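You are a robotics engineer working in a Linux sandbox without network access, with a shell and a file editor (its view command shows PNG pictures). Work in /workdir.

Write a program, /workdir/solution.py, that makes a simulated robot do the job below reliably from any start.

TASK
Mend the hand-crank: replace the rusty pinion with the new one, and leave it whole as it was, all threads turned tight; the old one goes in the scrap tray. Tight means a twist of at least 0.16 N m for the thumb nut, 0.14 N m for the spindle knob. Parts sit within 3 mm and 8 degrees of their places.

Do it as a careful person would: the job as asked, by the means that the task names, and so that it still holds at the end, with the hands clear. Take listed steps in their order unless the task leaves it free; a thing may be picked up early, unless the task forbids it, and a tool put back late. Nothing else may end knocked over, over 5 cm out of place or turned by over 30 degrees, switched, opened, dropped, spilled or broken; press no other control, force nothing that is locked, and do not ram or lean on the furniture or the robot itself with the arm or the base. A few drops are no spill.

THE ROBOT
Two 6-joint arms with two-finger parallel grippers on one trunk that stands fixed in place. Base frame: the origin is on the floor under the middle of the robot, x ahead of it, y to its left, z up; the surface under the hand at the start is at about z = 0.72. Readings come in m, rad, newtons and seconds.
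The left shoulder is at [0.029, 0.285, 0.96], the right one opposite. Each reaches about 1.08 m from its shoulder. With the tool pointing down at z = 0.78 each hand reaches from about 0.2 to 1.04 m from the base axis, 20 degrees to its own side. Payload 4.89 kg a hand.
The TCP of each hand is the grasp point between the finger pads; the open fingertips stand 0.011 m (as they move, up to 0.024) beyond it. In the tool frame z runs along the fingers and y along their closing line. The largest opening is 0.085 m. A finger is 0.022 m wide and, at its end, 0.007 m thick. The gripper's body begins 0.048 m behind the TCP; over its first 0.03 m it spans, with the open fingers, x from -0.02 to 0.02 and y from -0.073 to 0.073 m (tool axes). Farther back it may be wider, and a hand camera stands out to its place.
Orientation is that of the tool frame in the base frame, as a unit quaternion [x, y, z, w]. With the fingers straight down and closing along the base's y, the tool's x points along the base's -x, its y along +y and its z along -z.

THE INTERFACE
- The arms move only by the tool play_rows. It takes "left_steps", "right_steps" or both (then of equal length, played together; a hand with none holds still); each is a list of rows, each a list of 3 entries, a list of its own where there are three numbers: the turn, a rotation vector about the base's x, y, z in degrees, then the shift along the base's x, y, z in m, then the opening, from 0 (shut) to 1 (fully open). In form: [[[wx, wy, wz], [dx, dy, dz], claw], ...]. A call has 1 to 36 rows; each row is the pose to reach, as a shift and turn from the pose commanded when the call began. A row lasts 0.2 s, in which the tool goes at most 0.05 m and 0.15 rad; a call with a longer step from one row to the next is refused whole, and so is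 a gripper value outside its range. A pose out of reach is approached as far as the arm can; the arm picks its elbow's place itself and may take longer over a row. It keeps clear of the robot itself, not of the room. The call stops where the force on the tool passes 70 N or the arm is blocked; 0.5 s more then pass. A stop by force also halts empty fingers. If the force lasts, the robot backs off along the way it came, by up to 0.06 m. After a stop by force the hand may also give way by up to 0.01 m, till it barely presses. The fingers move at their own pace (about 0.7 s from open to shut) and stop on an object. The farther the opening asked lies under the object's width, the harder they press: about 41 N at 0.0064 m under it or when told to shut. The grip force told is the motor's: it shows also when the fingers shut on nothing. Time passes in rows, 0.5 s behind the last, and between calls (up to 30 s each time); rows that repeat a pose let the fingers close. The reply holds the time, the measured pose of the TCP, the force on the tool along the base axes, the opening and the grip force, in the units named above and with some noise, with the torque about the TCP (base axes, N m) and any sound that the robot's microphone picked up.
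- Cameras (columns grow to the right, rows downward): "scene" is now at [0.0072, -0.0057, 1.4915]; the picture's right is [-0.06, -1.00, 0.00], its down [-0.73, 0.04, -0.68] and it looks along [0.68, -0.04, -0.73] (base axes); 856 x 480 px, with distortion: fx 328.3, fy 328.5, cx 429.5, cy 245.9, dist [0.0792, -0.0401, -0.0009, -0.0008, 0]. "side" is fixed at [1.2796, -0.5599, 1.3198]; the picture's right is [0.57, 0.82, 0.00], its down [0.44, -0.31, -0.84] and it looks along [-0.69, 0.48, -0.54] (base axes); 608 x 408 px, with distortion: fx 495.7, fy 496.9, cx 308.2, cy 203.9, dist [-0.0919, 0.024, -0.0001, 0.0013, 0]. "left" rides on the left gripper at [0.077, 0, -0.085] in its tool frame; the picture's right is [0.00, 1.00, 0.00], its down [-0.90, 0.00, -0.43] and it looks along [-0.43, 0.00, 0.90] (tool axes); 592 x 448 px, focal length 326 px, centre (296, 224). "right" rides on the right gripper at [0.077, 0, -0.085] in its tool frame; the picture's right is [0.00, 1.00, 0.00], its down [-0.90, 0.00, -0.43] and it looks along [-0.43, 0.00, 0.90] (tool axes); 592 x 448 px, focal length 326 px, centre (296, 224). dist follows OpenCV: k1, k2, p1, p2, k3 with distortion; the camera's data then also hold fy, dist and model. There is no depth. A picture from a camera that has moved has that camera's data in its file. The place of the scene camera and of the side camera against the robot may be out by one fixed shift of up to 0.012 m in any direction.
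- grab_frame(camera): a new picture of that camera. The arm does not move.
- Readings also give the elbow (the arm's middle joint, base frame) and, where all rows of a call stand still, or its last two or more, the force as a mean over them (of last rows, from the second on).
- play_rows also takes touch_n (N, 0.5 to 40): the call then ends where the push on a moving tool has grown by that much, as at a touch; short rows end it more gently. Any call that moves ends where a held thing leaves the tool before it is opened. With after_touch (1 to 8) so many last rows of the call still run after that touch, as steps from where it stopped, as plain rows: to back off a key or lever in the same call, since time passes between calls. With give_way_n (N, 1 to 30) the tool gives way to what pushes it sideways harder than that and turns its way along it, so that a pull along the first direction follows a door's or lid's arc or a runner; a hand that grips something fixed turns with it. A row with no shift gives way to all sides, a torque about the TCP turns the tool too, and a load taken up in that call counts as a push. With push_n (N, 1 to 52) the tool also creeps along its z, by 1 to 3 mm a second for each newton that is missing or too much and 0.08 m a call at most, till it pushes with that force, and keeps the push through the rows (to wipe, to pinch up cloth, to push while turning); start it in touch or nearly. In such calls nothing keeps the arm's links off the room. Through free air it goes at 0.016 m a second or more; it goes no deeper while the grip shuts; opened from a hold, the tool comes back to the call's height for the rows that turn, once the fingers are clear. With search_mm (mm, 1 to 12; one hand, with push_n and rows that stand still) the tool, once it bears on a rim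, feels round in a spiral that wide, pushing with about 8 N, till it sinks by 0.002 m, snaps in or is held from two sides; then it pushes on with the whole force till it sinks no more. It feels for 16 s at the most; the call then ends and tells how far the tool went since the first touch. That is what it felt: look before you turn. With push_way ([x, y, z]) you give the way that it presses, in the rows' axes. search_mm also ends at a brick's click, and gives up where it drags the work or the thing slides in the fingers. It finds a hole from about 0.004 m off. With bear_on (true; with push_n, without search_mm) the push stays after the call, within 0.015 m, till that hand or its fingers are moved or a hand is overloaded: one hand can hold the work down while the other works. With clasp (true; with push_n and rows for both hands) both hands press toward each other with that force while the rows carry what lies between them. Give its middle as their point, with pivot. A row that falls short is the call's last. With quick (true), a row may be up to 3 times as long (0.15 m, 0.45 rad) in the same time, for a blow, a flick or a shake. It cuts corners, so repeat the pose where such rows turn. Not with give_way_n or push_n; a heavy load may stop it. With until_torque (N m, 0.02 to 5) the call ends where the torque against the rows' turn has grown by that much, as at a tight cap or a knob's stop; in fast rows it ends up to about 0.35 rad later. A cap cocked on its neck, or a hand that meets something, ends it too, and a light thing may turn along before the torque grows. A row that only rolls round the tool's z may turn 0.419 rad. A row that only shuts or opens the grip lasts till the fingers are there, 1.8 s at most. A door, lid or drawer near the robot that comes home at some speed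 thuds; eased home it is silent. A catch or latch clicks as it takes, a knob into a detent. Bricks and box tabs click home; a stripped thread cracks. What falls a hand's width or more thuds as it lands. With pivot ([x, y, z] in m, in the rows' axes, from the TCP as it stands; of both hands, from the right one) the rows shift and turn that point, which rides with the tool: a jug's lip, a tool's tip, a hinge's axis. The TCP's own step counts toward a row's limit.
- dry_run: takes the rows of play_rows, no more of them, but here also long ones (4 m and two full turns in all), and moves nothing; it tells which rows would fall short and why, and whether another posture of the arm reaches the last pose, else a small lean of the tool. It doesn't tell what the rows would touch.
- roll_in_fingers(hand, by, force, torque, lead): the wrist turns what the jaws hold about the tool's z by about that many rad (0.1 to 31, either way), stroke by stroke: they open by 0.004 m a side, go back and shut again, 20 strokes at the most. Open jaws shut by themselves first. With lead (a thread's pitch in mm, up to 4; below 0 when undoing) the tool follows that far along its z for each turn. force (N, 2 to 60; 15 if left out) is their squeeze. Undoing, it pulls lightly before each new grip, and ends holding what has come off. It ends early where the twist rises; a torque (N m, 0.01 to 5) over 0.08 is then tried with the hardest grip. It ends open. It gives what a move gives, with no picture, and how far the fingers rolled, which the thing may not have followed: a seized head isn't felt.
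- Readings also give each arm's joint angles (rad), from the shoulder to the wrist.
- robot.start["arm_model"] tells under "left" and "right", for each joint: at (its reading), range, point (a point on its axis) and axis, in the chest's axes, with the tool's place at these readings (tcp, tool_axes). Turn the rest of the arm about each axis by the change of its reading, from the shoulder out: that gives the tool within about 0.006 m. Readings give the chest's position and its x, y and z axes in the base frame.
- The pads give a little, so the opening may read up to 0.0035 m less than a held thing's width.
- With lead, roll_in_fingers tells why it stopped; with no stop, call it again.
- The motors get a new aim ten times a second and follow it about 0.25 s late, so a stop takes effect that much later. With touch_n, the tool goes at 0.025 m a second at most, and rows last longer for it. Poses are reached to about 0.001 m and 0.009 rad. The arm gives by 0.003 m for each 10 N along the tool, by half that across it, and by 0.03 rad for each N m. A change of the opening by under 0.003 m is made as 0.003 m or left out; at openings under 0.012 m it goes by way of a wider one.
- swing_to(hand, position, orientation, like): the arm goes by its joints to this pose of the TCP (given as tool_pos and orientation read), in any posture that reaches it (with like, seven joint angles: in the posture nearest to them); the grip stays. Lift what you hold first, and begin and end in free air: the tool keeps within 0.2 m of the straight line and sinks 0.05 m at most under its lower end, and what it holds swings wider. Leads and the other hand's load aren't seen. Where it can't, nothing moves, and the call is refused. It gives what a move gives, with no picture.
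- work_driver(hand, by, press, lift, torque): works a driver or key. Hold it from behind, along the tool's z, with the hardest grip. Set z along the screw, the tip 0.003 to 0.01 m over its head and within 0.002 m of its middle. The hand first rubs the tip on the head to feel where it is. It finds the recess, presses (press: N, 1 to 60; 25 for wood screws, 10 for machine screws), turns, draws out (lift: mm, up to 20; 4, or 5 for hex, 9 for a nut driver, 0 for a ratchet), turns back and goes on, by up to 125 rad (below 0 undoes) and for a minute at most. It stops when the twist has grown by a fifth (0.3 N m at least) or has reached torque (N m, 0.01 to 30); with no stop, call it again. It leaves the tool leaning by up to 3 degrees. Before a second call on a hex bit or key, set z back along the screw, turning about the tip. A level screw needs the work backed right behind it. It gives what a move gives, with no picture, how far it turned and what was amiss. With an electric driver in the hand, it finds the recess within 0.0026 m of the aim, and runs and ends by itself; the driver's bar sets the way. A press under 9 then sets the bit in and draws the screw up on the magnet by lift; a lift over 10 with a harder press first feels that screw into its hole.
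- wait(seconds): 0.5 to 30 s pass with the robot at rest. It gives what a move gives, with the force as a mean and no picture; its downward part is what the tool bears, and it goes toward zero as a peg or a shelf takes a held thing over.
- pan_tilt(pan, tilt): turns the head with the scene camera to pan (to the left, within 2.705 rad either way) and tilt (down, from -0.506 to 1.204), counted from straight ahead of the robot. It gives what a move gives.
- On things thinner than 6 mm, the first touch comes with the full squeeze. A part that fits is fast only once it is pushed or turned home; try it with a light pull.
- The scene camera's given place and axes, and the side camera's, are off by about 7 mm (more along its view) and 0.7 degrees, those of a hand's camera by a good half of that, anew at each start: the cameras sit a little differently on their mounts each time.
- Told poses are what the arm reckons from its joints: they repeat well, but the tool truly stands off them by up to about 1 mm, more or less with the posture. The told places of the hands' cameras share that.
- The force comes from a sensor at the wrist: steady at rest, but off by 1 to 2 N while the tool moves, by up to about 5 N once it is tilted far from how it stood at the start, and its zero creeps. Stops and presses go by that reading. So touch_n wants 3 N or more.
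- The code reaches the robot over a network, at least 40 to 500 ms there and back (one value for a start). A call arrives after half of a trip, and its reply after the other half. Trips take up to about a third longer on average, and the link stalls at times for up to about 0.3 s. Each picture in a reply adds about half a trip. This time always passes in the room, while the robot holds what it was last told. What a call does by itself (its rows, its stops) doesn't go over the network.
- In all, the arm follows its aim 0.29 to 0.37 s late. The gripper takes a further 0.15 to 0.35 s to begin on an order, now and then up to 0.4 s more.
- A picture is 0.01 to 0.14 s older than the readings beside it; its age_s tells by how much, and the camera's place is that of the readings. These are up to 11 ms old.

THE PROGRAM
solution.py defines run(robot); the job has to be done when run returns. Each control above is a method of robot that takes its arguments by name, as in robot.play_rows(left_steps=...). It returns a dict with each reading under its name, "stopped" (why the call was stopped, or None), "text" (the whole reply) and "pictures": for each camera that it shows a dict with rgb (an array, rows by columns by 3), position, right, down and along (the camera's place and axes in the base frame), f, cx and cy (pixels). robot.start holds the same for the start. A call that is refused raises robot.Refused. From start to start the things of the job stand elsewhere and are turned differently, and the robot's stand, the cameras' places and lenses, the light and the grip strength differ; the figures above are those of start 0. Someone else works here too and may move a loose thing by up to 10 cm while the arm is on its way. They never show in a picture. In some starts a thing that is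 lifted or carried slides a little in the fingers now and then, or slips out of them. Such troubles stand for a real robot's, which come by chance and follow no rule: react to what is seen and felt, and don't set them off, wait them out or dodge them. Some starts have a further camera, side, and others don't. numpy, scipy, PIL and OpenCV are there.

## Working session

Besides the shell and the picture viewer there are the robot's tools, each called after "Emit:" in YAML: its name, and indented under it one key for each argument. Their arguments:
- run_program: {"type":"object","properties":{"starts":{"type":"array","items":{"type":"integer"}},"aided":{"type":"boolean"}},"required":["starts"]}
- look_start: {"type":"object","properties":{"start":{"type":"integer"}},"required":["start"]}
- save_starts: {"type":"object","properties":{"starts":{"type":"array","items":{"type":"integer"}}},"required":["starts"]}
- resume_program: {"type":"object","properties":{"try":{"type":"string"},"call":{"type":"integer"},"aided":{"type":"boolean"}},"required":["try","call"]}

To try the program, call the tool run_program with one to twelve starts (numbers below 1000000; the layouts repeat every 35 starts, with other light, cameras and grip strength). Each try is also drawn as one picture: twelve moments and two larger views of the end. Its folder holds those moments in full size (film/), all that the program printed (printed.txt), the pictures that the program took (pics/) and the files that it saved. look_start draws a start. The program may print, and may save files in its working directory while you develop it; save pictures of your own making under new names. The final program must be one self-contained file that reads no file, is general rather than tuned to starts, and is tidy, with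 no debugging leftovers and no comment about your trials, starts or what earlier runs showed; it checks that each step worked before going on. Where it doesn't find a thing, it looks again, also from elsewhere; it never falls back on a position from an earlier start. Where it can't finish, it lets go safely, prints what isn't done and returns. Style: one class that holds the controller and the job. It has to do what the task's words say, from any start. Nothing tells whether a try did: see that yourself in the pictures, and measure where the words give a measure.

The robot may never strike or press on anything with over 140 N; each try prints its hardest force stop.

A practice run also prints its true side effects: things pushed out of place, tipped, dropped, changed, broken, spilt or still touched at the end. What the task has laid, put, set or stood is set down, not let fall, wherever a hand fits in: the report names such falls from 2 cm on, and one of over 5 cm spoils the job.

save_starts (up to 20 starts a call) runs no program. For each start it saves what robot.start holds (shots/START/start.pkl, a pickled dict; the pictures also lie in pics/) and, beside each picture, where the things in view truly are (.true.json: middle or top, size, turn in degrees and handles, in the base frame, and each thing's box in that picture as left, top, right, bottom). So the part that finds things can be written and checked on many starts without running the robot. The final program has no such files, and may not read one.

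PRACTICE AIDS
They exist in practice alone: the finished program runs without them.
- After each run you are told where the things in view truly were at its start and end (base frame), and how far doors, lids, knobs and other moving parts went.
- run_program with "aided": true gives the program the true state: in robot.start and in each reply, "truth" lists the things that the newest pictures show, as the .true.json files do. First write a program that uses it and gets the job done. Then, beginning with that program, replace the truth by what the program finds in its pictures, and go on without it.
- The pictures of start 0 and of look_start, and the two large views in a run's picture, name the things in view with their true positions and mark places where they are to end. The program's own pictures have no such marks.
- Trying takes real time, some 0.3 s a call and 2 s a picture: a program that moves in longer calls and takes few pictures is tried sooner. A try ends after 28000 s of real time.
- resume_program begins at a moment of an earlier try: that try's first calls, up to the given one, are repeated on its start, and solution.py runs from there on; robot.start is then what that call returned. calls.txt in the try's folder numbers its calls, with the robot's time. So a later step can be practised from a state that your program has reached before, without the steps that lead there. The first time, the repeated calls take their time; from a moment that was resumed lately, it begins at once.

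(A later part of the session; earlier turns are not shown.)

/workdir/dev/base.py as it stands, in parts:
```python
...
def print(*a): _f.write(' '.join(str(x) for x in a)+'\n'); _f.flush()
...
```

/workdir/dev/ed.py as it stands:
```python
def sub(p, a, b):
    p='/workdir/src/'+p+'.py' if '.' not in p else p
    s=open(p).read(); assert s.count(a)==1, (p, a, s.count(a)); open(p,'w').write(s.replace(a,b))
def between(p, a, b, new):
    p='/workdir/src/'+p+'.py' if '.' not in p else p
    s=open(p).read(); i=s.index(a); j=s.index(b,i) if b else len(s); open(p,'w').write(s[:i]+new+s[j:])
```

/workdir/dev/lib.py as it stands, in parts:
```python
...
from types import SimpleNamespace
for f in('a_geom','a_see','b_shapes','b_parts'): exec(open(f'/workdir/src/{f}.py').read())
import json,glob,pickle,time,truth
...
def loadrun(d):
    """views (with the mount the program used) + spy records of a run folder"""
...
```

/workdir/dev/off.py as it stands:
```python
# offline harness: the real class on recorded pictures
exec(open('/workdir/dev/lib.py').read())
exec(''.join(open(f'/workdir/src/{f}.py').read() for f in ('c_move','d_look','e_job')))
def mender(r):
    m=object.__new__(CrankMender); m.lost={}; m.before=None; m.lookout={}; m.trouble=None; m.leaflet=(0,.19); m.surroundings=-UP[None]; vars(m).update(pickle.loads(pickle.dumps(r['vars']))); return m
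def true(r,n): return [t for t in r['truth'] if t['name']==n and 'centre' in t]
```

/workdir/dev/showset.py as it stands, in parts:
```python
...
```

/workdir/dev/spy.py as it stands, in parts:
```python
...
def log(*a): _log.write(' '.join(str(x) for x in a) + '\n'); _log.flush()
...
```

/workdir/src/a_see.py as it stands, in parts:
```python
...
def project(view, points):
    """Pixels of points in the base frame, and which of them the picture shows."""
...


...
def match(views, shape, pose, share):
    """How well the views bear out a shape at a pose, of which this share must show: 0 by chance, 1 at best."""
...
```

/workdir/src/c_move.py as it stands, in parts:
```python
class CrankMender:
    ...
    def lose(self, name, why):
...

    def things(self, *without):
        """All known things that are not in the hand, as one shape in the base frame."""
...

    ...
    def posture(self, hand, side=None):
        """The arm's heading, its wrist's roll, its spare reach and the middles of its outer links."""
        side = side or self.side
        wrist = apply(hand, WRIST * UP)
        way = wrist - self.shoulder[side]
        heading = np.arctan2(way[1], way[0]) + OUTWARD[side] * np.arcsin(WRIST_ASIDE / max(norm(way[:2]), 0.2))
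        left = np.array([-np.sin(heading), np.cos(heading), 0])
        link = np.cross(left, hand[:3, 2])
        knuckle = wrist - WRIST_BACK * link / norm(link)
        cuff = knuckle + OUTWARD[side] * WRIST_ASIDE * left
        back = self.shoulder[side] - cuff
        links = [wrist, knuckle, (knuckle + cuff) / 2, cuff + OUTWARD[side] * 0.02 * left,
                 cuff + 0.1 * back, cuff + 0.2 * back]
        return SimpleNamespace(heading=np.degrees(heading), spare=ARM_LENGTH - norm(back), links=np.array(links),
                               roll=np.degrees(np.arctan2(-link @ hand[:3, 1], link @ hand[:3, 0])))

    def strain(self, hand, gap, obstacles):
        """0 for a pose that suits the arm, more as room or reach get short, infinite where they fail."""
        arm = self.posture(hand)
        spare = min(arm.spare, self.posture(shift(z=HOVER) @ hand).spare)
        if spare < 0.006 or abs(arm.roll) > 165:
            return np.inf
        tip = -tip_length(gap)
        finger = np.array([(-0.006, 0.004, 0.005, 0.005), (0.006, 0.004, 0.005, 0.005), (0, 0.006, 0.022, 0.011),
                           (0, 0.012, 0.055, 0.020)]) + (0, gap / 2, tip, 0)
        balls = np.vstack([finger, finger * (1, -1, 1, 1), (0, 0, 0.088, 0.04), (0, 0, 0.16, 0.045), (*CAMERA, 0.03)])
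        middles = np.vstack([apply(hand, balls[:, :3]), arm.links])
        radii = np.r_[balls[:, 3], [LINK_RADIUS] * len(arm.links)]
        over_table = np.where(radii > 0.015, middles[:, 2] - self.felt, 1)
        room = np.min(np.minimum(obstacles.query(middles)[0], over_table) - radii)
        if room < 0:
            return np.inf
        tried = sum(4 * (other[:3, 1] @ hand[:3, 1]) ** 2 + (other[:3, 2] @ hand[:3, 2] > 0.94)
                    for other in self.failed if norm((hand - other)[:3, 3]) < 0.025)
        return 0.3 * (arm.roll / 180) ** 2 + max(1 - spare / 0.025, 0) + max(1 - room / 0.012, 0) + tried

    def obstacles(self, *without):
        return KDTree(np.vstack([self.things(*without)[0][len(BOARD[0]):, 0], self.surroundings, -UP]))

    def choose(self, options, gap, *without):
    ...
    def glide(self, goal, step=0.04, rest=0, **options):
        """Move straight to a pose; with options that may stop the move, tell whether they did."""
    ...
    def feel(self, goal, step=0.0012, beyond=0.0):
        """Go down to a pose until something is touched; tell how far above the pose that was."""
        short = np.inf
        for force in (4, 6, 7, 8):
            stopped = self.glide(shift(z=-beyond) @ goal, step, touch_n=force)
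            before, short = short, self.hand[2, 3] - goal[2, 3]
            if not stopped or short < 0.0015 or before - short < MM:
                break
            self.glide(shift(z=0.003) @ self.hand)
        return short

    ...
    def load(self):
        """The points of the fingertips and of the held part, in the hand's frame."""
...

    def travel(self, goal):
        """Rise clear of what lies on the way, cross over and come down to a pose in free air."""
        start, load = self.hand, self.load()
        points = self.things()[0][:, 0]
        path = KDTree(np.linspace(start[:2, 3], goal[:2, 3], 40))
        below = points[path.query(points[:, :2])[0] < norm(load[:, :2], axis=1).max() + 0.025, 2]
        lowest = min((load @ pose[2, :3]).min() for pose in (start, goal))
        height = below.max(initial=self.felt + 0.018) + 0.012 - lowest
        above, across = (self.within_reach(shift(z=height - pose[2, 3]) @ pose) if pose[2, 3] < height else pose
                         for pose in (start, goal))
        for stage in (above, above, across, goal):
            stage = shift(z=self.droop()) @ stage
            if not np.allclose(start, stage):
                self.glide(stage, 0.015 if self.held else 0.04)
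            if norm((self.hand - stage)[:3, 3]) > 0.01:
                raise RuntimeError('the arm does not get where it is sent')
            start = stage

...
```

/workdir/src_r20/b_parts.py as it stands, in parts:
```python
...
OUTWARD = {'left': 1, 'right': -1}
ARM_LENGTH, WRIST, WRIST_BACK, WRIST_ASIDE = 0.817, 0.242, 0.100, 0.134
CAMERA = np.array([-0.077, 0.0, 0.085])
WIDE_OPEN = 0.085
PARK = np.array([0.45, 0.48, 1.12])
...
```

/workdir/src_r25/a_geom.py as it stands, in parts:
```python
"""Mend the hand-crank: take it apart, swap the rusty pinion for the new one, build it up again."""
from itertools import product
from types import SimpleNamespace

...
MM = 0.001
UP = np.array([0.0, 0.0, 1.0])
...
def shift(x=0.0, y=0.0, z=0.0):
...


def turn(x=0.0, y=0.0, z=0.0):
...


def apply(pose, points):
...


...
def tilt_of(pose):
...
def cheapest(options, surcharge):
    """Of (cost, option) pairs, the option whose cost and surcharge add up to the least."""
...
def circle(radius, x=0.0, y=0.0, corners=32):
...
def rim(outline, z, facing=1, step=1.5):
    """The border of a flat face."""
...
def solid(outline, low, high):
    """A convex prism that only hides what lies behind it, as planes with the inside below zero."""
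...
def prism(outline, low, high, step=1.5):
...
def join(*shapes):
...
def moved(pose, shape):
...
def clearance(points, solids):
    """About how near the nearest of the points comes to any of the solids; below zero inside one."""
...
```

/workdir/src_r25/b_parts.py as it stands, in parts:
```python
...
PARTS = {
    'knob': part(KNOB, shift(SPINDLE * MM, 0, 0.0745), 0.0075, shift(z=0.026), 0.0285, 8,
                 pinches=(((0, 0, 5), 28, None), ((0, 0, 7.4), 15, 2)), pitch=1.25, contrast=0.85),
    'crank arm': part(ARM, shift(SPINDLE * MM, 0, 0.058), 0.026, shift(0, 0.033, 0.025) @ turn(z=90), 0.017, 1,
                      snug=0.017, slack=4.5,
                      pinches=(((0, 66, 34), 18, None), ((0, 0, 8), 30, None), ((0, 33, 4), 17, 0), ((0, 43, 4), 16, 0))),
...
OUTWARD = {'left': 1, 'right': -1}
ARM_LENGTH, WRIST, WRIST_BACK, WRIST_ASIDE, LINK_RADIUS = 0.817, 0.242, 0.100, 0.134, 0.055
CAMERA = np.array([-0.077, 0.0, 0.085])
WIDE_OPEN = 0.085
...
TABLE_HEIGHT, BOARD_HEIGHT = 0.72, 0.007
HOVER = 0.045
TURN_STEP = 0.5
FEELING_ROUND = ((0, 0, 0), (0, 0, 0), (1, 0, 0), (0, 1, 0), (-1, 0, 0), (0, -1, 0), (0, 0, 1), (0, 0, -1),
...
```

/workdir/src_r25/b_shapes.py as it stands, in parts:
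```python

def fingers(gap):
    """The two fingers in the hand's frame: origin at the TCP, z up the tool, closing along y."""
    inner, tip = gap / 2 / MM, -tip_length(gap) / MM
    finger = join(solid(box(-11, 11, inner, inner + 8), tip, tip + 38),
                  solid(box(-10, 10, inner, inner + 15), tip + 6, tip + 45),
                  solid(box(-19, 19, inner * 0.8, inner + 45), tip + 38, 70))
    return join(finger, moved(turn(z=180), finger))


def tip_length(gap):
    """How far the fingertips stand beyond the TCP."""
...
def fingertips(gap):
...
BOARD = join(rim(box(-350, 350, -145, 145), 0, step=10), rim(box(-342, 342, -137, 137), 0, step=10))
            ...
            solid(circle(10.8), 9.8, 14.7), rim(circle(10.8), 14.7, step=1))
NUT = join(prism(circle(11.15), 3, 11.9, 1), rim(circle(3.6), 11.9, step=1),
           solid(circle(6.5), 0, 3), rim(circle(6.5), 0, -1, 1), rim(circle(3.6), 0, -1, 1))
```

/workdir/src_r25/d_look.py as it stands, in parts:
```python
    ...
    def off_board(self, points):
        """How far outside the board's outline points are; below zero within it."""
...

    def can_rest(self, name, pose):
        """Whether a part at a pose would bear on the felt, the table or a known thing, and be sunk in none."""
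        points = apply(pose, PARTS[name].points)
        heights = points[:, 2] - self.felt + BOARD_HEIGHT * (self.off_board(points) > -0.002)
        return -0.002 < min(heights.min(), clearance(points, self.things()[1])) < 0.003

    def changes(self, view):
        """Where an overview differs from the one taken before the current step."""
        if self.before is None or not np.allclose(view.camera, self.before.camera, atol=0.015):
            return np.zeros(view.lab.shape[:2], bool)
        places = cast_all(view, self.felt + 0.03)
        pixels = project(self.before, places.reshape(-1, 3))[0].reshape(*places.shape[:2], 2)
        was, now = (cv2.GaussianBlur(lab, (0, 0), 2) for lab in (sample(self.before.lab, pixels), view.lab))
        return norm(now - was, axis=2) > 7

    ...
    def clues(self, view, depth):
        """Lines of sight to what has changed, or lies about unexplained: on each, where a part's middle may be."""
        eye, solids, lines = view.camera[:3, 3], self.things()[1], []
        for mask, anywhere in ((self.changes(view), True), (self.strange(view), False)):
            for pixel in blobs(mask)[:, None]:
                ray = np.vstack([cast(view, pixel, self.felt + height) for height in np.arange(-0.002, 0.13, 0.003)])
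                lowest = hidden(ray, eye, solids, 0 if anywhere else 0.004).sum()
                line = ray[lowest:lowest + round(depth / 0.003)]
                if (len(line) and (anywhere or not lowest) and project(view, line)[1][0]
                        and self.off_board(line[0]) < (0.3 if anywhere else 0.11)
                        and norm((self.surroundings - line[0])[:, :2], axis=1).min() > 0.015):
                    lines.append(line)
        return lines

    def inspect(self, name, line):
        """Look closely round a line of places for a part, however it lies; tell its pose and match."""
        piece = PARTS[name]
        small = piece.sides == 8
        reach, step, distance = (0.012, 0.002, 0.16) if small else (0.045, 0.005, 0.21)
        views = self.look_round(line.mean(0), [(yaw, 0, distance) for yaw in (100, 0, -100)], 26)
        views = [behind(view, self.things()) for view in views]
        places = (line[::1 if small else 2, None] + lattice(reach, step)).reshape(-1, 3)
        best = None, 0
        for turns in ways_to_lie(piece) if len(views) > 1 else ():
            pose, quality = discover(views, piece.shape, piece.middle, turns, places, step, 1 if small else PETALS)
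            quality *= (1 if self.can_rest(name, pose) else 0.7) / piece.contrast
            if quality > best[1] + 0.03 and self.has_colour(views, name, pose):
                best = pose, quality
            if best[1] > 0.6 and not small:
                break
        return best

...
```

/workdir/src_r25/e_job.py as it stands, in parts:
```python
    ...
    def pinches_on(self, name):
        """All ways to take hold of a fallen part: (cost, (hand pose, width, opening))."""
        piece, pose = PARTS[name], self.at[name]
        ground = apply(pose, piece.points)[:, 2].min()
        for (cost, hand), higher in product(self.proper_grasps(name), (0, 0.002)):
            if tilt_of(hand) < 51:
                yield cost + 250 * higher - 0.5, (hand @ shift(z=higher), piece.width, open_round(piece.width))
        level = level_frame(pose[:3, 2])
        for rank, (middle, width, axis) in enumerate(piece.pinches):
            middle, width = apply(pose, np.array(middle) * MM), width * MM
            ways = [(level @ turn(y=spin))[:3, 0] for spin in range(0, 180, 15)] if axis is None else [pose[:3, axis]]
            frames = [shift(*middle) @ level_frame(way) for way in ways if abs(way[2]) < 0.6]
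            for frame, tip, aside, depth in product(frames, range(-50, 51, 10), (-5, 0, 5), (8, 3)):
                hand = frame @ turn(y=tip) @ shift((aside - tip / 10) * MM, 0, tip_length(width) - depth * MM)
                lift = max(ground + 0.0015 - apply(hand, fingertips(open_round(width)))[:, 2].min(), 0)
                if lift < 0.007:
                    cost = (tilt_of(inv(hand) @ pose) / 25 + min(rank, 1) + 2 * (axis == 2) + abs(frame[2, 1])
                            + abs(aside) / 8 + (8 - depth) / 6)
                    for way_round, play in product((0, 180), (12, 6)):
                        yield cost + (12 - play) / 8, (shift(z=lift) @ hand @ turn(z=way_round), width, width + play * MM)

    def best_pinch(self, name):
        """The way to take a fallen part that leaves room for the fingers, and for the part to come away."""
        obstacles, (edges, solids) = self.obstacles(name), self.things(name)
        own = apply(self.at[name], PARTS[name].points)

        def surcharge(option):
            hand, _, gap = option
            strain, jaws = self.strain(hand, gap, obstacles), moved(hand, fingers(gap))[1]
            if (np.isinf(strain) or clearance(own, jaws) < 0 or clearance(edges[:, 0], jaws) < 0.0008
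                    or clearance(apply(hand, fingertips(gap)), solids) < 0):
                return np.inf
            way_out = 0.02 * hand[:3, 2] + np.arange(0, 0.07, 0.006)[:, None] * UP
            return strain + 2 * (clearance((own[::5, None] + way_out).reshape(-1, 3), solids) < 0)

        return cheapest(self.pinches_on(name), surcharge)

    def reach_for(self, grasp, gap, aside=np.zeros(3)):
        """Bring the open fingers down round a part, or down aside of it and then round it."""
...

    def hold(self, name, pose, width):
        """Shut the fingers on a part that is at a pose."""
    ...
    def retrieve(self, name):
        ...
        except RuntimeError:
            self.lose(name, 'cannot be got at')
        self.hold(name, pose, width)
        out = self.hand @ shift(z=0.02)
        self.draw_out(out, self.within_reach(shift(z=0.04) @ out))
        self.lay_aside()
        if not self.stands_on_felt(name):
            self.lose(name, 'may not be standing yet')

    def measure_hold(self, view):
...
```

```bash
cd /workdir && for s in 68 72; do echo == $s; awk '/TROUBLE the crank arm x/{c++} c==1' data/r25/$s/log.txt | awk '/^STEP/{exit} {print}' | grep -E "TROUBLE|overview.*LOST|set_gap<hold|feel<set_down" | cut -c1-130 | sed 's/stopped in.*/STOP/; s/ w[0-9]* / /' | uniq -f3; done; cat dev/x_drop.py
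```

```text
== 68
TROUBLE the crank arm x
   PIC 22 overview LOST crank arm [0.71, -0.1, 0.766] tilt161
  t452 set_gap<hold (695.6 -117.4 798.5 y-0.4 t50.6) F[-3.5, 1.8, 4.5] g30.5/40 
  t469 feel<set_down (588.3 -196.2 754.3 y0.1 t20.0) F[-1.5, 1.6, 0.2] g30.5/41 STOP
TROUBLE the crank arm may not be standing yet
   PIC 27 overview LOST crank arm [0.629, -0.183, 0.737] tilt159
  t794 set_gap<hold (644.9 -178.7 770.1 y29.9 t50.1) F[-1.8, -1.2, 0.8] g16.5/41 
  t814 feel<set_down (866.7 -81.8 793.9 y-149.8 t20.0) F[-0.5, 1.4, 0.5] g16.5/40 STOP
TROUBLE the crank arm may not be standing yet
   PIC 50 overview LOST crank arm [0.862, -0.083, 0.737] tilt159
  t882 set_gap<hold (823.7 -107.1 753.7 y-137.1 t40.5) F[-0.1, 2.6, -0.3] g19.3/41 
  t901 feel<set_down (640.2 -212.1 785.5 y-45.0 t10.1) F[0.1, -0.6, 2.5] g19.3/40 
TROUBLE the crank arm may not be standing yet
   PIC 55 overview LOST crank arm [0.624, -0.184, 0.737] tilt159
  t962 set_gap<hold (647.7 -224.3 752.0 y-50.4 t50.0) F[1.1, 1.1, 2.1] g18.8/41 
  t985 feel<set_down (830.5 -76.1 785.0 y-179.8 t20.3) F[-2.7, 1.4, 0.4] g18.8/41 
TROUBLE the crank arm may not be standing yet
   PIC 60 overview LOST crank arm [0.867, -0.082, 0.737] tilt159
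TROUBLE the crank arm cannot be got at
   PIC 80 overview LOST crank arm [0.867, -0.082, 0.737] tilt159
  t1522 set_gap<hold (829.6 -81.3 754.2 y-128.7 t51.4) F[-0.3, 3.3, 0.9] g19.3/41 hardest press of base, trunk or arm so far
  t1542 feel<set_down (668.5 -205.3 771.2 y75.3 t50.2) F[1.7, 2.6, -0.6] g18.8/41 hardest press of base, trunk or arm so far
TROUBLE the crank arm may not be standing yet
   PIC 97 overview LOST crank arm [0.636, -0.208, 0.749] tilt0
== 72
TROUBLE the crank arm x
   PIC 23 overview LOST crank arm [0.758, 0.037, 0.764] tilt173
  t522 set_gap<hold (740.8 83.3 766.1 y-45.2 t50.0) F[2.3, -2.1, 2.8] g19.2/32 
  t545 feel<set_down (782.9 -114.9 789.8 y119.6 t10.0) F[0.7, -0.8, 1.9] g19.2/32 
TROUBLE the crank arm may not be standing yet
   PIC 28 overview LOST crank arm [0.786, -0.09, 0.737] tilt159
  t618 set_gap<hold (770.0 -132.6 758.3 y-122.9 t51.6) F[-0.7, -3.0, 1.0] g19.2/32 
  t641 feel<set_down (694.3 -75.8 799.5 y119.9 t9.9) F[0.5, 0.0, 0.8] g19.2/32 STOP
  t642 feel<set_down (694.4 -75.6 802.5 y119.9 t10.0) F[0.8, -0.3, -0.5] g19.2/32 
  t646 feel<set_down (692.9 -75.3 788.6 y119.9 t10.0) F[-0.3, 0.3, 1.8] g19.2/32 
TROUBLE the crank arm may not be standing yet
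   PIC 33 overview LOST crank arm [0.723, -0.095, 0.737] tilt159
  t760 set_gap<hold (750.7 -100.5 755.1 y2.4 t30.0) F[0.8, -2.2, 1.7] g29.6/32 
  t779 feel<set_down (816.7 -56.4 758.7 y104.8 t0.4) F[0.1, -0.3, 0.9] g29.6/32 STOP
TROUBLE the crank arm may not be standing yet
   PIC 41 overview LOST crank arm [0.816, -0.09, 0.737] tilt159
  t894 set_gap<hold (804.2 -131.2 759.1 y-129.9 t52.3) F[-0.1, -3.0, 0.9] g19.2/32 
  t911 feel<set_down (761.9 -108.8 792.5 y-104.9 t5.0) F[0.8, 0.3, -0.8] g19.2/32 STOP
TROUBLE the crank arm may not be standing yet
   PIC 49 overview LOST crank arm [0.752, -0.089, 0.74] tilt86
  t1007 set_gap<hold (766.1 -129.5 753.7 y-129.6 t50.0) F[0.2, -2.5, 0.6] g19.2/32 
  t1029 feel<set_down (783.0 -59.5 773.3 y60.2 t35.3) F[-0.2, -1.4, -0.1] g19.2/32 STOP

def _trial(s, rng):
    s.survey('cover'); s.take('cover')
    piece = PARTS['cover']; s.measure_hold(s.picture())
    e = rng.uniform(-1, 1, 3) * (1.0, 1.0, 0.6); log('  ERR', e.round(2))
    s.in_hand = s.in_hand @ shift(e[0] * MM, e[1] * MM) @ turn(z=e[2])
    t = s.state['clock']; seat = s.at['plate'] @ piece.seat
    s.travel(shift(z=piece.entry + 0.01) @ seat @ inv(s.in_hand))
    s.work_home(seat); s.notes.append('in%.0f' % (s.state['clock'] - t)); s.release(); s.is_home('cover')
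def _probe(s):
    s.survey('cover'); s.reach_on_crank('cover'); p = s.pose_of('cover')
    s.glide(s.hand @ shift(-0.006), 0.0003, touch_n=3.5); s.notes.append('probe x=%.1f y=%.1f' % tuple((inv(p) @ s.hand)[:2, 3] * 1000))
    s.glide(s.hand @ shift(0.009), 0.002); s.release()
def _drop(s, name, rng):
    s.survey(name); on = name in s.mounted; s.take(name)
    piece = PARTS[name]; a = s.hand
    b = (s.refuge if on else s.at['plate'] @ piece.seat) @ inv(s.in_hand)
    u = np.clip(rng.uniform(0.45, 1.1), 0, 1); u = 1 - u if on else u
    g = shift(*(a[:2, 3] * (1 - u) + b[:2, 3] * u)) @ turn(z=yaw_of(a) + u * wrap(yaw_of(b) - yaw_of(a)) * (piece.sides == 1))
    s.travel(s.resting(g, s.felt + 0.096))
    s.opening[s.side] = min(s.reading('finger_gap') + 0.005, WIDE_OPEN); d = (b - a)[:3, 3] * (1, 1, 0); d = d / norm(d) * 0.004 * (0 < u < 1)
    s.play([(np.zeros(3), d * k) for k in (1, 2, 3, 4)]); s.call('wait', seconds=1)
    try: s.lose(name, 'dropped')
    except RuntimeError: pass
    s.let_go()
def _mend(s):
    rng = np.random.default_rng(int(abs(s.state['right_tool_pos'][0]) * 1e4))
    if s.attempt(s.prepare): return
    for n in OVER_THE_PINION[:4]:
        if s.attempt(s.take_off, n): return
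    s.attempt(_probe, s)
    for k in range(3):
        if s.attempt(_trial, s, rng): break
    global TRIES; TRIES = 4
    for n in ('knob', 'front nut', 'crank arm', 'cover', 'new pinion', 'rusty pinion'):
        k = len(s.notes)
        if s.attempt(_drop, s, n, rng): s.notes[k:] = ['no drop ' + n]; continue
        k = len(s.notes); bad = s.attempt(s.take_off, n)
        s.notes[k:] = ['%s %s%d' % (n.split()[-1], 'FAIL' if bad else 'ok', len(s.notes) - k)]
        if bad and n == 'cover': break
Spy.mend = _mend
```

```bash
cd /workdir && grep -l "hardest press" data/r2*/*/log.txt; for f in $(grep -l "hardest press" data/r2[2-5]/*/log.txt); do echo $f; grep -m1 -B3 "hardest press" $f | cut -c1-230; grep "hardest press" $f | tail -1 | sed 's/.*hardest/hardest/'; done
```

```text
data/r25/52/log.txt
data/r25/68/log.txt
data/r25/52/log.txt
  t953 w2160 travel<_slippy (859.8 -60.9 785.9 y164.0 t55.8) F[-1.1, 1.4, -0.3] g84.8/0 
  t955 w2162 set_gap<reach_for (860.0 -61.0 785.9 y164.1 t55.8) F[-0.9, 0.8, -0.1] g39.2/0 
  t956 w2164 reach_for<retrieve (866.6 -70.6 776.7 y164.1 t55.8) F[-0.4, 1.8, 0.0] g39.2/0 
  t959 w2172 feel<reach_for (882.9 -87.5 767.9 y163.8 t56.0) F[-1.4, 1.7, -0.5] g39.2/0 the right forearm leant on something, up to 34 N / hardest press of base, trunk or arm so far: 34 N
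hardest press of base, trunk or arm so far: 34 N
data/r25/68/log.txt
  t1263 w2195 travel<_slippy (796.5 -45.5 781.1 y155.7 t50.8) F[-3.6, 1.6, -2.4] g85.1/0 
  t1265 w2198 set_gap<reach_for (796.5 -45.6 780.8 y155.7 t50.7) F[-3.9, 1.5, -2.4] g30.0/0 
  t1266 w2200 reach_for<retrieve (805.2 -51.7 773.1 y155.1 t50.8) F[-3.8, 1.4, -2.6] g30.0/0 
  t1270 w2218 feel<reach_for (820.3 -64.7 777.7 y155.4 t51.3) F[-3.6, 2.3, -3.0] g30.0/0 the right forearm leant on something, up to 82 N / hardest press of base, trunk or arm so far: 81 N / stops so far: 1 / stopped in row 11 (ri
hardest press of base, trunk or arm so far: 81 N / stops so far: 3
```

```bash
cd /workdir && cat dev/ik.py | head -60; grep -n "leant" data/r2*/*/log.txt | cut -c1-330; python3 - <<'E'
import sys; sys.argv=sys.argv[:1]
exec(open('/workdir/dev/showset.py').read())
import re
for d,name in (('r25/52','rusty pinion'),('r25/68','crank arm')):
    R=loadrun('data/'+d); L=open('data/'+d+'/log.txt').read().split('\n'); i=next(i for i,l in enumerate(L) if 'leant' in l); k=int([l for l in L[:i] if 'PIC' in l][-1].split()[1])
    m=mender(R[k]); h,w,g=m.best_pinch(name); a=m.posture(h); ob=m.obstacles(name); dd,ii=ob.query(a.links)
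    print(d,k,m.side,np.round(h[:3,3],3),tilt_of(h),np.round(h[:3,2],2),'heading',a.heading)
    for l,x,j in zip(a.links,dd,ii): print('   ',np.round(l,3),'%.3f'%x,np.round(ob.data[j],3))
E
```

```text
exec(open('/workdir/dev/off.py').read())
d=pickle.load(open('shots/31/start.pkl','rb')); M=d['arm_model']['right']; chest=np.array(d['chest position'])
def fk(q):
    T=np.eye(4)
    for a,p,ax,qq in zip(M['at'],M['point'],M['axis'],q): T=T@shift(*p)@turn(*np.degrees(np.array(ax)*(qq-a)))@shift(*-np.array(p))
    t=shift(*M['tcp']); t[:3,:3]=np.array(M['tool_axes']).T
    return shift(*chest)@T@t@turn(y=180)
def ik(h):
    f=lambda q:np.r_[(fk(q)-h)[:3].ravel(),(q[2]-M['at'][2])*10]
    r=least_squares(f,np.array(M['at'])); return r.x.round(2),round(r.cost,6)
if __name__=='__main__':
    print(M['range'],M['at'])
    for p in ((.632,.045,.828),(.632,.045,.848),(.566,.046,.77)):
        h=shift(*p)@turn(y=49.8)@turn(z=-179.5); print(ik(h)); m=CrankMender(SimpleNamespace(start=d)); print(m.posture(h).spare,m.posture(h).roll)
data/r25/52/log.txt:266:  t959 w2172 feel<reach_for (882.9 -87.5 767.9 y163.8 t56.0) F[-1.4, 1.7, -0.5] g39.2/0 the right forearm leant on something, up to 34 N / hardest press of base, trunk or arm so far: 34 N
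data/r25/52/log.txt:268:  t960 w2179 set_gap<release (883.7 -88.2 767.4 y163.9 t55.7) F[-0.6, 2.3, -0.2] g51.2/0 the right forearm leant on something, up to 35 N / hardest press of base, trunk or arm so far: 34 N
data/r25/52/log.txt:269:  t962 w2185 release<let_go (860.1 -60.6 785.2 y164.3 t55.9) F[-0.8, 0.8, 0.0] g51.2/0 the right forearm leant on something, up to 23 N / hardest press of base, trunk or arm so far: 34 N
data/r25/68/log.txt:422:  t1270 w2218 feel<reach_for (820.3 -64.7 777.7 y155.4 t51.3) F[-3.6, 2.3, -3.0] g30.0/0 the right forearm leant on something, up to 82 N / hardest press of base, trunk or arm so far: 81 N / stops so far: 1 / stopped in row 11 (right hand): the arm was blocked (forearm on something outside); the commanded
data/r25/68/log.txt:424:  t1274 w2234 feel<reach_for (824.6 -64.5 767.7 y155.0 t51.3) F[-2.9, 2.2, -2.9] g30.0/0 the right forearm leant on something, up to 81 N / hardest press of base, trunk or arm so far: 81 N / stops so far: 2 / stopped in row 10 (right hand): the arm was blocked (forearm on something outside); the commanded
data/r25/68/log.txt:425:  t1275 w2240 feel<reach_for (825.3 -64.1 768.2 y155.1 t51.3) F[-4.4, 1.6, -3.0] g30.0/0 the right forearm leant on something, up to 28 N / hardest press of base, trunk or arm so far: 81 N / stops so far: 2
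data/r25/68/log.txt:426:  t1278 w2257 feel<reach_for (824.9 -70.3 775.7 y154.8 t50.9) F[-3.6, 1.3, -2.6] g30.0/0 the right forearm leant on something, up to 73 N / hardest press of base, trunk or arm so far: 81 N / stops so far: 3 / stopped in row 6 (right hand): the arm was blocked (forearm on something outside); the commanded 
r25/52 40 right [ 0.882 -0.09   0.76 ] 55.75884508469826 [-0.51  0.65  0.56] heading 25.83151205990651
    [0.758 0.067 0.896] 0.144 [ 0.805 -0.007  0.782]
    [0.672 0.025 0.866] 0.112 [0.657 0.032 0.755]
    [ 0.701 -0.035  0.866] 0.072 [ 0.741 -0.061  0.811]
    [ 0.739 -0.113  0.866] 0.073 [ 0.743 -0.066  0.811]
    [ 0.663 -0.128  0.875] 0.103 [ 0.697 -0.102  0.782]
    [ 0.596 -0.16   0.885] 0.138 [ 0.599 -0.19   0.75 ]
r25/68 79 right [ 0.824 -0.066  0.754] 50.60799400926546 [-0.62  0.46  0.63] heading 27.16505735685501
    [0.674 0.046 0.907] 0.105 [0.69  0.131 0.849]
    [0.595 0.005 0.86 ] 0.088 [ 0.613 -0.037  0.784]
    [ 0.626 -0.054  0.86 ] 0.065 [ 0.665 -0.073  0.811]
    [ 0.666 -0.132  0.86 ] 0.073 [ 0.668 -0.077  0.811]
    [ 0.597 -0.144  0.87 ] 0.113 [ 0.636 -0.103  0.772]
    [ 0.537 -0.175  0.88 ] 0.139 [ 0.546 -0.224  0.75 ]
```

```bash
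cd /workdir && ls runs/025_start68/film runs/025_start68 | head -40; sed -n '416,430p' data/r25/68/log.txt | cut -c1-110; python3 - <<'E'
import pickle,numpy as np
d=pickle.load(open('/workdir/shots/31/start.pkl','rb')); M=d['arm_model']['right']
for k in M: print(k,M[k])
E
```

```text
runs/025_start68:
calls.txt
film
film.png
log.txt
pics
printed.txt
shots.pkl
solution.py

runs/025_start68/film:
00_0s.png
01_35s.png
02_88s.png
03_258s.png
04_477s.png
05_734s.png
06_1171s.png
07_1671s.png
08_2115s.png
09_2470s.png
10_3133s.png
11_3536s.png
    locate spot plate (679.8 -79.9 727.2 y-27.5 t0.0) q=0.82 d  1.1s
    locate spot plate (679.8 -79.9 727.2 y-27.5 t0.0) q=0.82 d (0.0 0.1 0.0 y-0.0 t0.0) 0.1s
  t1261 w2193 travel<_slippy (795.1 -45.5 846.7 y154.9 t50.8) F[-4.4, 1.8, -3.0] g85.1/0 
  t1263 w2195 travel<_slippy (796.5 -45.5 781.1 y155.7 t50.8) F[-3.6, 1.6, -2.4] g85.1/0 
  t1265 w2198 set_gap<reach_for (796.5 -45.6 780.8 y155.7 t50.7) F[-3.9, 1.5, -2.4] g30.0/0 
  t1266 w2200 reach_for<retrieve (805.2 -51.7 773.1 y155.1 t50.8) F[-3.8, 1.4, -2.6] g30.0/0 
  t1270 w2218 feel<reach_for (820.3 -64.7 777.7 y155.4 t51.3) F[-3.6, 2.3, -3.0] g30.0/0 the right forearm lea
  t1271 w2220 feel<reach_for (820.4 -65.0 780.7 y155.3 t51.2) F[-3.1, 2.8, -3.1] g30.0/0 hardest press of base
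  t1274 w2234 feel<reach_for (824.6 -64.5 767.7 y155.0 t51.3) F[-2.9, 2.2, -2.9] g30.0/0 the right forearm lea
  t1275 w2240 feel<reach_for (825.3 -64.1 768.2 y155.1 t51.3) F[-4.4, 1.6, -3.0] g30.0/0 the right forearm lea
  t1278 w2257 feel<reach_for (824.9 -70.3 775.7 y154.8 t50.9) F[-3.6, 1.3, -2.6] g30.0/0 the right forearm lea
TROUBLE the crank arm cannot be got at
  t1280 w2263 set_gap<release (824.9 -70.4 775.8 y154.8 t50.9) F[-3.5, 1.4, -3.0] g42.0/0 hardest press of bas
  t1282 w2266 release<let_go (796.8 -49.5 803.7 y154.8 t50.9) F[-3.7, 1.5, -2.9] g42.0/0 hardest press of base
  t1284 w2269 set_gap<release (796.7 -49.5 803.8 y154.8 t50.9) F[-3.5, 1.7, -3.3] g85.1/0 hardest press of bas
at [0.16511, 0.0178, 0.0, 1.78949, 1.80799, 1.5708, 0.16633]
range [[-2.96706, 2.96706], [-1.65806, 1.95477], [0.0, 0.0], [0.03491, 2.86234], [-1.15192, 4.76475], [-2.96706, 2.96706], [-3.05433, 3.05433]]
point [[0.06, -0.42, 0.0], [0.0373, -0.2839, 0.0], [0.0373, -0.2839, 0.0], [0.0663, -0.4119, 0.4249], [0.4422, -0.3492, 0.3331], [0.4213, -0.2239, 0.3331], [0.52, -0.2075, 0.2332]]
axis [[0.0, 0.0, 1.0], [-0.1644, 0.9864, 0.0], [0.0, 0.0, 0.0], [-0.1644, 0.9864, 0.0], [0.1644, -0.9864, 0.0], [-0.9864, -0.1644, -0.0008], [0.0008, 0.0002, -1.0]]
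slides [False, False, False, False, False, False, False]
tcp [0.5201, -0.2074, 0.0911]
tool_axes [[-1.0, 0.0012, -0.0008], [0.0012, 1.0, 0.0002], [0.0008, 0.0002, -1.0]]
```

View /workdir/runs/025_start68/film.png

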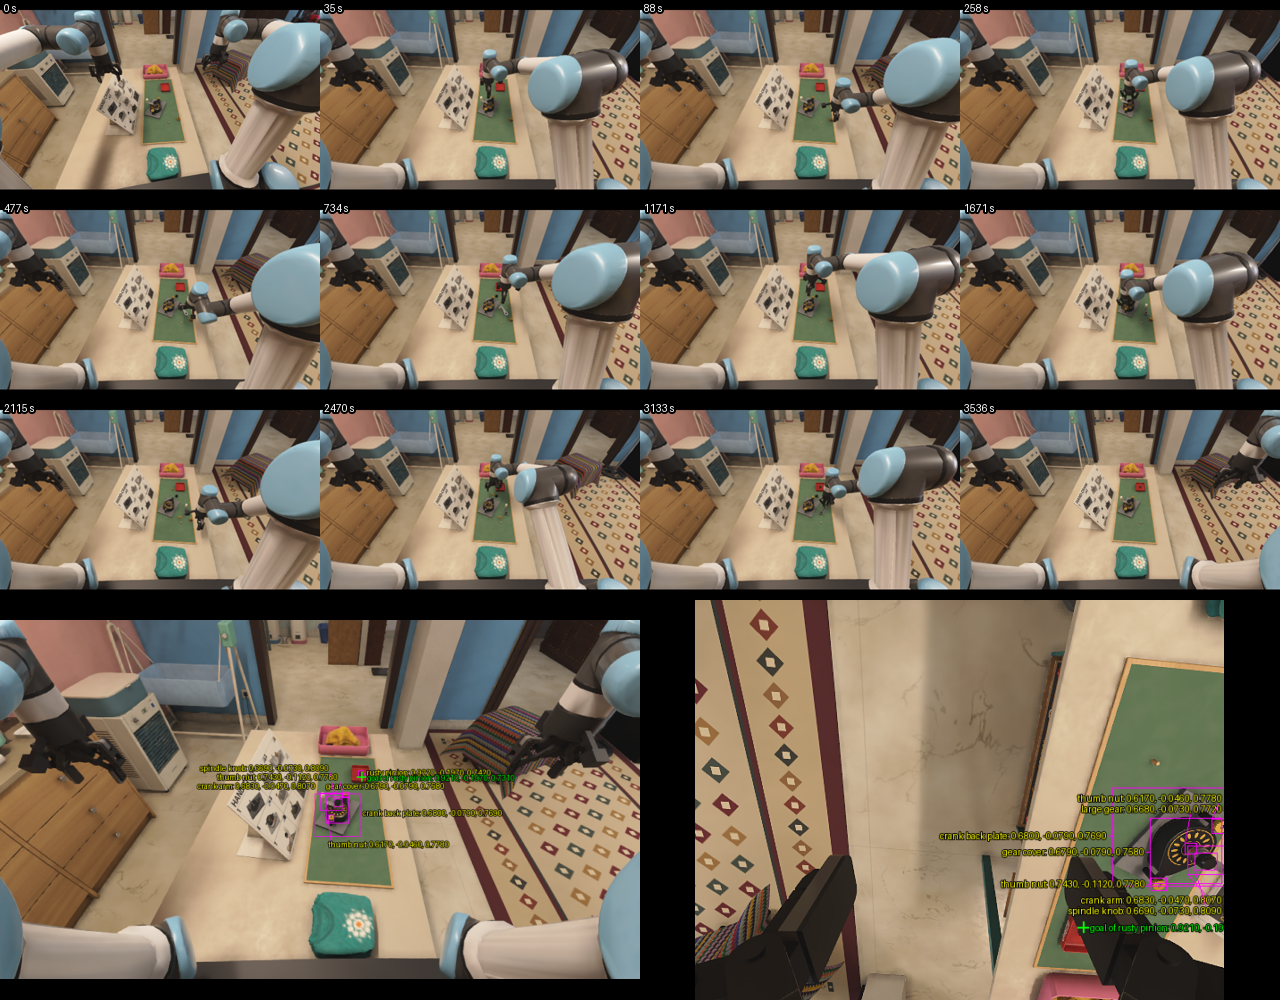

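```bash
cd /workdir && python3 - <<'E'
exec(open('/workdir/dev/ed.py').read())
# links
sub('c_move',"""        links = [wrist, knuckle, (knuckle + cuff) / 2, cuff + OUTWARD[side] * 0.02 * left,
                 cuff + 0.1 * back, cuff + 0.2 * back]
""","""        links = [wrist, *np.linspace(knuckle, cuff + OUTWARD[side] * 0.02 * left, 5),
                 cuff + 0.1 * back, cuff + 0.2 * back]
""")
sub('c_move',"""        over_table = np.where(radii > 0.015, middles[:, 2] - self.felt, 1)
        room = np.min(np.minimum(obstacles.query(middles)[0], over_table) - radii)
        if room < 0:
""","""        to_things, to_surroundings = (tree.query(middles)[0] for tree in obstacles)
        to_things = np.minimum(to_things, np.where(radii > 0.015, middles[:, 2] - self.felt, 1))
        room = np.min(np.minimum(to_things - LINK_MARGIN * (radii == LINK_RADIUS), to_surroundings) - radii)
        if room < 0:
""")
sub('c_move',"""        return KDTree(np.vstack([self.things(*without)[0][len(BOARD[0]):, 0], self.surroundings, -UP]))
""","""        \"\"\"The points of the known things, and those of the surroundings, which have a margin of their own.\"\"\"
        return [KDTree(np.vstack([points, -UP])) for points in (self.things(*without)[0][len(BOARD[0]):, 0], self.surroundings)]
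""")
sub('b_parts',"ARM_LENGTH, WRIST, WRIST_BACK, WRIST_ASIDE, LINK_RADIUS = 0.817, 0.242, 0.100, 0.134, 0.055\n",
 "ARM_LENGTH, WRIST, WRIST_BACK, WRIST_ASIDE = 0.817, 0.242, 0.100, 0.134\nLINK_RADIUS, LINK_MARGIN = 0.055, 0.028\n")
sub('c_move',"""            if not stopped or short < 0.0015 or before - short < MM:""","""            if not stopped or 'blocked' in stopped or short < 0.0015 or before - short < MM:""")
sub('c_move',"""        height = below.max(initial=self.felt + 0.018) + 0.012 - lowest
""","""        tip = np.radians(max(tilt_of(start), tilt_of(goal)))
        lowest_link = WRIST * np.cos(tip) - WRIST_BACK * np.sin(tip) - LINK_RADIUS - LINK_MARGIN
        height = max(below.max(initial=self.felt + 0.018) + 0.012 - lowest, points[:, 2].max() - lowest_link)
""")
# clues near the leaflet
sub('d_look',"""                if (len(line) and (anywhere or not lowest) and project(view, line)[1][0]
                        and self.off_board(line[0]) < (0.3 if anywhere else 0.11)
                        and norm((self.surroundings - line[0])[:, :2], axis=1).min() > 0.015):
                    lines.append(line)
""","""                if len(line) and (anywhere or not lowest) and project(view, line)[1][0]:
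                    in_the_open = norm((self.surroundings - line[0])[:, :2], axis=1).min() > 0.015
                    if self.off_board(line[0]) < ((0.3 if anywhere else 0.11) if in_the_open else 0.05 * anywhere):
                        lines.append(line)
""")
# collar
sub('b_shapes',"""NUT = join(prism(circle(11.15), 3, 11.9, 1), rim(circle(3.6), 11.9, step=1),
           solid(circle(6.5), 0, 3), rim(circle(6.5), 0, -1, 1), rim(circle(3.6), 0, -1, 1))
""","""COLLAR = join(solid(circle(6.5), 0, 3), rim(circle(6.5), 0, -1, 1))
NUT = join(prism(circle(11.15), 3, 11.9, 1), rim(circle(3.6), 11.9, step=1), COLLAR, rim(circle(3.6), 0, -1, 1))
NUT_OVER = shift(z=0.0149) @ turn(y=180)   # the turn that changes nothing of a nut but its collar
""")
between('d_look',"    def can_rest(","    def changes(",'''    def likelihood(self, name, pose):
        """1 for a pose in which a part bears on the felt, the table or a known thing; less if it floats or is sunk."""
        points = apply(pose, PARTS[name].points)
        heights = points[:, 2] - self.felt + BOARD_HEIGHT * (self.off_board(points) > -0.002)
        gap = min(heights.min(), clearance(points, self.things()[1]))
        return np.interp(gap / MM, (-5, -3, -1.5, 2.5, 3.5), (0.3, 0.7, 1, 1, 0.7))

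''')
sub('d_look',"""            quality *= (1 if self.can_rest(name, pose) else 0.7) / piece.contrast
""","""            if piece.shape is NUT and match(views, COLLAR, pose @ NUT_OVER, 0.3) > 0.28:
                pose = pose @ NUT_OVER
            quality *= self.likelihood(name, pose) / piece.contrast
""")
E
grep -n "obstacles\|can_rest" src/*.py | cut -c1-150; time python3 dev/t_find.py data/set25.pkl "[k for k in range(len(P))]" > /tmp/f25.txt; tr '|' '\n' < /tmp/f25.txt | grep BAD
```

```text
src/c_move.py:107:    def strain(self, hand, gap, obstacles):
src/c_move.py:119:        to_things, to_surroundings = (tree.query(middles)[0] for tree in obstacles)
src/c_move.py:128:    def obstacles(self, *without):
src/c_move.py:134:        obstacles = self.obstacles(*without)
src/c_move.py:135:        return cheapest(options, lambda hand: self.strain(hand, gap, obstacles))
src/e_job.py:37:        obstacles, (edges, solids) = self.obstacles(name), self.things(name)
src/e_job.py:42:            strain, jaws = self.strain(hand, gap, obstacles), moved(hand, fingers(gap))[1]
Still running in the background as job /tmp/bash_jobs.1000/beb375f09534 (pid 9143).
```

```bash
cd /workdir && python3 - <<'E'
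exec(open('/workdir/dev/ed.py').read())
sub('e_job',"""            for frame, tip, aside, depth in product(frames, range(-50, 51, 10), (-5, 0, 5), (8, 3)):
                hand = frame @ turn(y=tip) @ shift((aside - tip / 10) * MM, 0, tip_length(width) - depth * MM)
""","""            for frame, tip, aside, depth in product(frames, range(-50, 51, 10), (-9, -5, 0, 5, 9), (8, 3)):
                hand = frame @ turn(y=tip) @ shift(aside * MM, 0, tip_length(width) - depth * MM)
""")
sub('e_job',"+ abs(aside) / 8 + (8 - depth) / 6)","+ abs(aside + tip / 10) / 8 + (abs(aside) > 5) + (8 - depth) / 6)")
between('e_job',"    def best_pinch(","    def reach_for(",'''    def rakes_on(self, name):
        """Ways to set the shut fingertips on a small part and draw it along the hand's x, told as pinches are."""
        points = apply(self.at[name], PARTS[name].points)
        top = points[points[:, 2] > points[:, 2].max() - MM].mean(0)
        for yaw, x, y in product(range(0, 360, 15), (0, 5, 8), (-4, 0, 4)) if PARTS[name].sides == 8 else ():
            yield 9 + (x + abs(y)) / 12, (shift(*top) @ turn(z=yaw) @ shift(x * MM, y * MM, tip_length(0) + MM), 0, 0)

    def best_pinch(self, name):
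        """The way to get at a fallen part that leaves room for the fingers, and for the part to come away."""
        obstacles, (edges, solids) = self.obstacles(name), self.things(name)
        own = apply(self.at[name], PARTS[name].points)
        near = np.vstack([edges[norm(edges[:, 0] - own.mean(0), axis=1) < 0.15, 0], -UP])

        def surcharge(option):
            hand, _, gap = option
            jaws = moved(hand, fingers(gap))[1]
            if (clearance(own, jaws) < 0 or clearance(near, jaws) < 0.0008
                    or clearance(apply(hand, fingertips(gap)), solids) < 0):
                return np.inf
            if gap:
                way_out = 0.02 * hand[:3, 2] + np.arange(0, 0.07, 0.006)[:, None] * UP
            else:
                way_out = 0.003 * UP + np.linspace(0.005, RAKE, 4)[:, None] * hand[:3, 0]
            catches = clearance((own[::5, None] + way_out).reshape(-1, 3), solids) < 0
            return 2 * catches + sum(self.strain(hand @ shift(x), gap, obstacles) for x in {0, 0 if gap else RAKE})

        return cheapest([*self.pinches_on(name), *self.rakes_on(name)], surcharge)

''')
sub('e_job',"""            self.lose(name, 'cannot be got at')
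        self.hold(name, pose, width)
""","""            self.lose(name, 'cannot be got at')
        if not gap:
            self.glide(self.hand, rest=8, push_n=5)
            self.glide(self.hand @ shift(RAKE), 0.001, push_n=5)
            self.failed.append(grasp)
            self.lose(name, 'had to be raked out first')
        self.hold(name, pose, width)
""")
sub('b_parts',"HOVER = 0.045\n","HOVER, RAKE = 0.045, 0.02\n")
sub('b_shapes',"def fingers(gap):","@lru_cache\ndef fingers(gap):")
sub('a_geom',"from itertools import product\n","from functools import lru_cache\nfrom itertools import product\n")
E
python3 --version; sleep 240; cat /tmp/bash_jobs.1000/beb375f09534/stdout | tail -20
```

```text
Python 3.13.15
src/c_move.py:107:    def strain(self, hand, gap, obstacles):
src/c_move.py:119:        to_things, to_surroundings = (tree.query(middles)[0] for tree in obstacles)
src/c_move.py:128:    def obstacles(self, *without):
src/c_move.py:134:        obstacles = self.obstacles(*without)
src/c_move.py:135:        return cheapest(options, lambda hand: self.strain(hand, gap, obstacles))
src/e_job.py:37:        obstacles, (edges, solids) = self.obstacles(name), self.things(name)
src/e_job.py:42:            strain, jaws = self.strain(hand, gap, obstacles), moved(hand, fingers(gap))[1]
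```

```bash
cd /workdir && tail -n +9 /tmp/bash_jobs.1000/beb375f09534/stdout | cut -c1-150; python3 - <<'E'
import pickle
out=pickle.load(open('/tmp/out.pkl','rb'))
print([ (o[0],o[2].split()[1],o[2].split()[2],round(o[1],2)) for o in out if o[1]<.5 and 'BAD' not in o[2]].__repr__().replace('np.float64','').replace("'",''))
E
python3 dev/t_syn.py "rear nut" 36 70 30
```

```text
 BAD 21 arm t45 e39.0 =0.11 L45/53 ab-4,15 15:.44/-102 168:.34/-91 93:.35/146 16:.43/-103 22s
BAD 130 arm t97 e5.2 =0.39 L35/45 ab-4,7 169:.30/-210 94:.47/92 61:.32/-77 22s 
 BAD 185 arm t161 e31.4 =0.13 L39/50 ab3,11 2:.53/374 173:.51/9 120:.34/347 15:.56/212 22s
BAD 186 arm t159 e20.3 =0.31 L52/51 ab-2,9 6:.38/19 162:.63/-38 22:.49/63 21s 
 BAD 189 arm t159 e18.3 =0.26 L48/47 ab-1,10 3:.31/16 165:.50/-99 24:.39/30 22s
BAD 202 arm t159 e21.0 =0.27 L40/36 ab2,3 13:.33/7 163:.62/-48 23:.39/45 24s 
BAD 214 arm t35 e51.7 =0.16 L44/40 ab0,14 8:.38/315 24s 
[(1, knob, t0, (0.42)), (3, arm, t27, (0.5)), (24, knob, t0, (0.48)), (35, knob, t0, (0.49)), (58, nut, t90, (0.5)), (60, knob, t0, (0.47)), (138, knob, t47, (0.45)), (210, knob, t180, (0.49))]
0 fail
0 (-37,-48) t0 l0 r0 w23+12 x-5 d5 c2.7 1s | 1 (49,-26) t180 l30 r150 w23+12 x1 d0 c1.3 3s | 2 (-64,-19) t90 l0 r90 w0+0 x-6 d-11 c1.5 3s
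3 (-57,25) t90 l0 r90 w0+0 x-6 d-11 c1.3 3s | 4 (2,52) t0 l0 r0 w23+12 x0 d1 c0.9 0s | 5 (-55,-34) t180 l50 r130 w23+12 x-8 d4 c0.8 0s
6 (62,14) t90 l0 r90 w0+0 x-6 d-11 c0.8 2s | 7 (44,25) t90 l15 r90 w23+6 x-7 d3 c1.7 2s | 8 (60,-15) t0 l30 r29 w23+12 x-2 d-1 c1.1 5s
9 (32,36) t180 l30 r150 w23+12 x-2 d-1 c2.1 3s | 10 (-52,36) t90 l15 r90 w23+12 x7 d4 c0.9 2s | 11 (-50,41) t90 l0 r90 w12+12 x9 d7 c1.1 3s
12 (52,-24) t0 l20 r20 w23+12 x-2 d0 c0.0 2s | 13 (46,28) t180 l30 r150 w23+12 x1 d0 c2.3 2s | 14 (29,-38) t90 l20 r89 w12+12 x-3 d4 c1.8 2s
15 (41,31) t90 l10 r90 w12+12 x8 d6 c0.9 2s | 16 (16,-45) t0 l20 r19 w23+12 x-2 d0 c2.7 2s | 17 (50,26) t180 l30 r150 w23+12 x1 d0 c0.1 2s
18 (77,12) t90 l30 r60 w23+12 x3 d7 c1.9 1s | 19 (52,-19) t90 l0 r90 w0+0 x-6 d-11 c1.5 2s | 20 (56,21) t0 l20 r20 w23+12 x-7 d-1 c2.5 5s
21 (20,43) t180 l30 r150 w23+12 x1 d0 c1.8 2s | 22 (-48,-42) t90 l20 r90 w12+12 x3 d4 c2.4 2s | 23 (24,-40) t90 l0 r90 w0+0 x-5 d-11 c3.5 2s
24 (-63,21) t0 l10 r9 w23+12 x7 d2 c1.4 5s | 25 (-61,-25) t180 l50 r130 w23+6 x-4 d0 c1.7 4s | 26 (-43,-45) t90 l0 r90 w0+0 x-5 d-11 c5.6 3s
27 (47,27) t90 l0 r90 w0+0 x-6 d-11 c3.5 2s | 28 (47,27) t0 l30 r29 w23+12 x1 d0 c2.2 4s | 29 (-50,-39) t180 l50 r130 w23+12 x8 d4 c1.0 0s
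30 (37,32) t90 l0 r90 w0+0 x-3 d-11 c2.3 2s | 31 (-59,20) t90 l0 r90 w0+0 x-6 d-11 c1.7 3s | 32 (26,40) t0 l10 r9 w23+12 x-4 d1 c1.1 3s
33 (-38,-47) t180 l50 r130 w23+12 x6 d2 c2.0 1s | 34 (45,-29) t90 l0 r90 w0+0 x-5 d-11 c5.4 2s | 35 (-48,-43) t90 l10 r90 w12+12 x-4 d7 c1.2 2s
```

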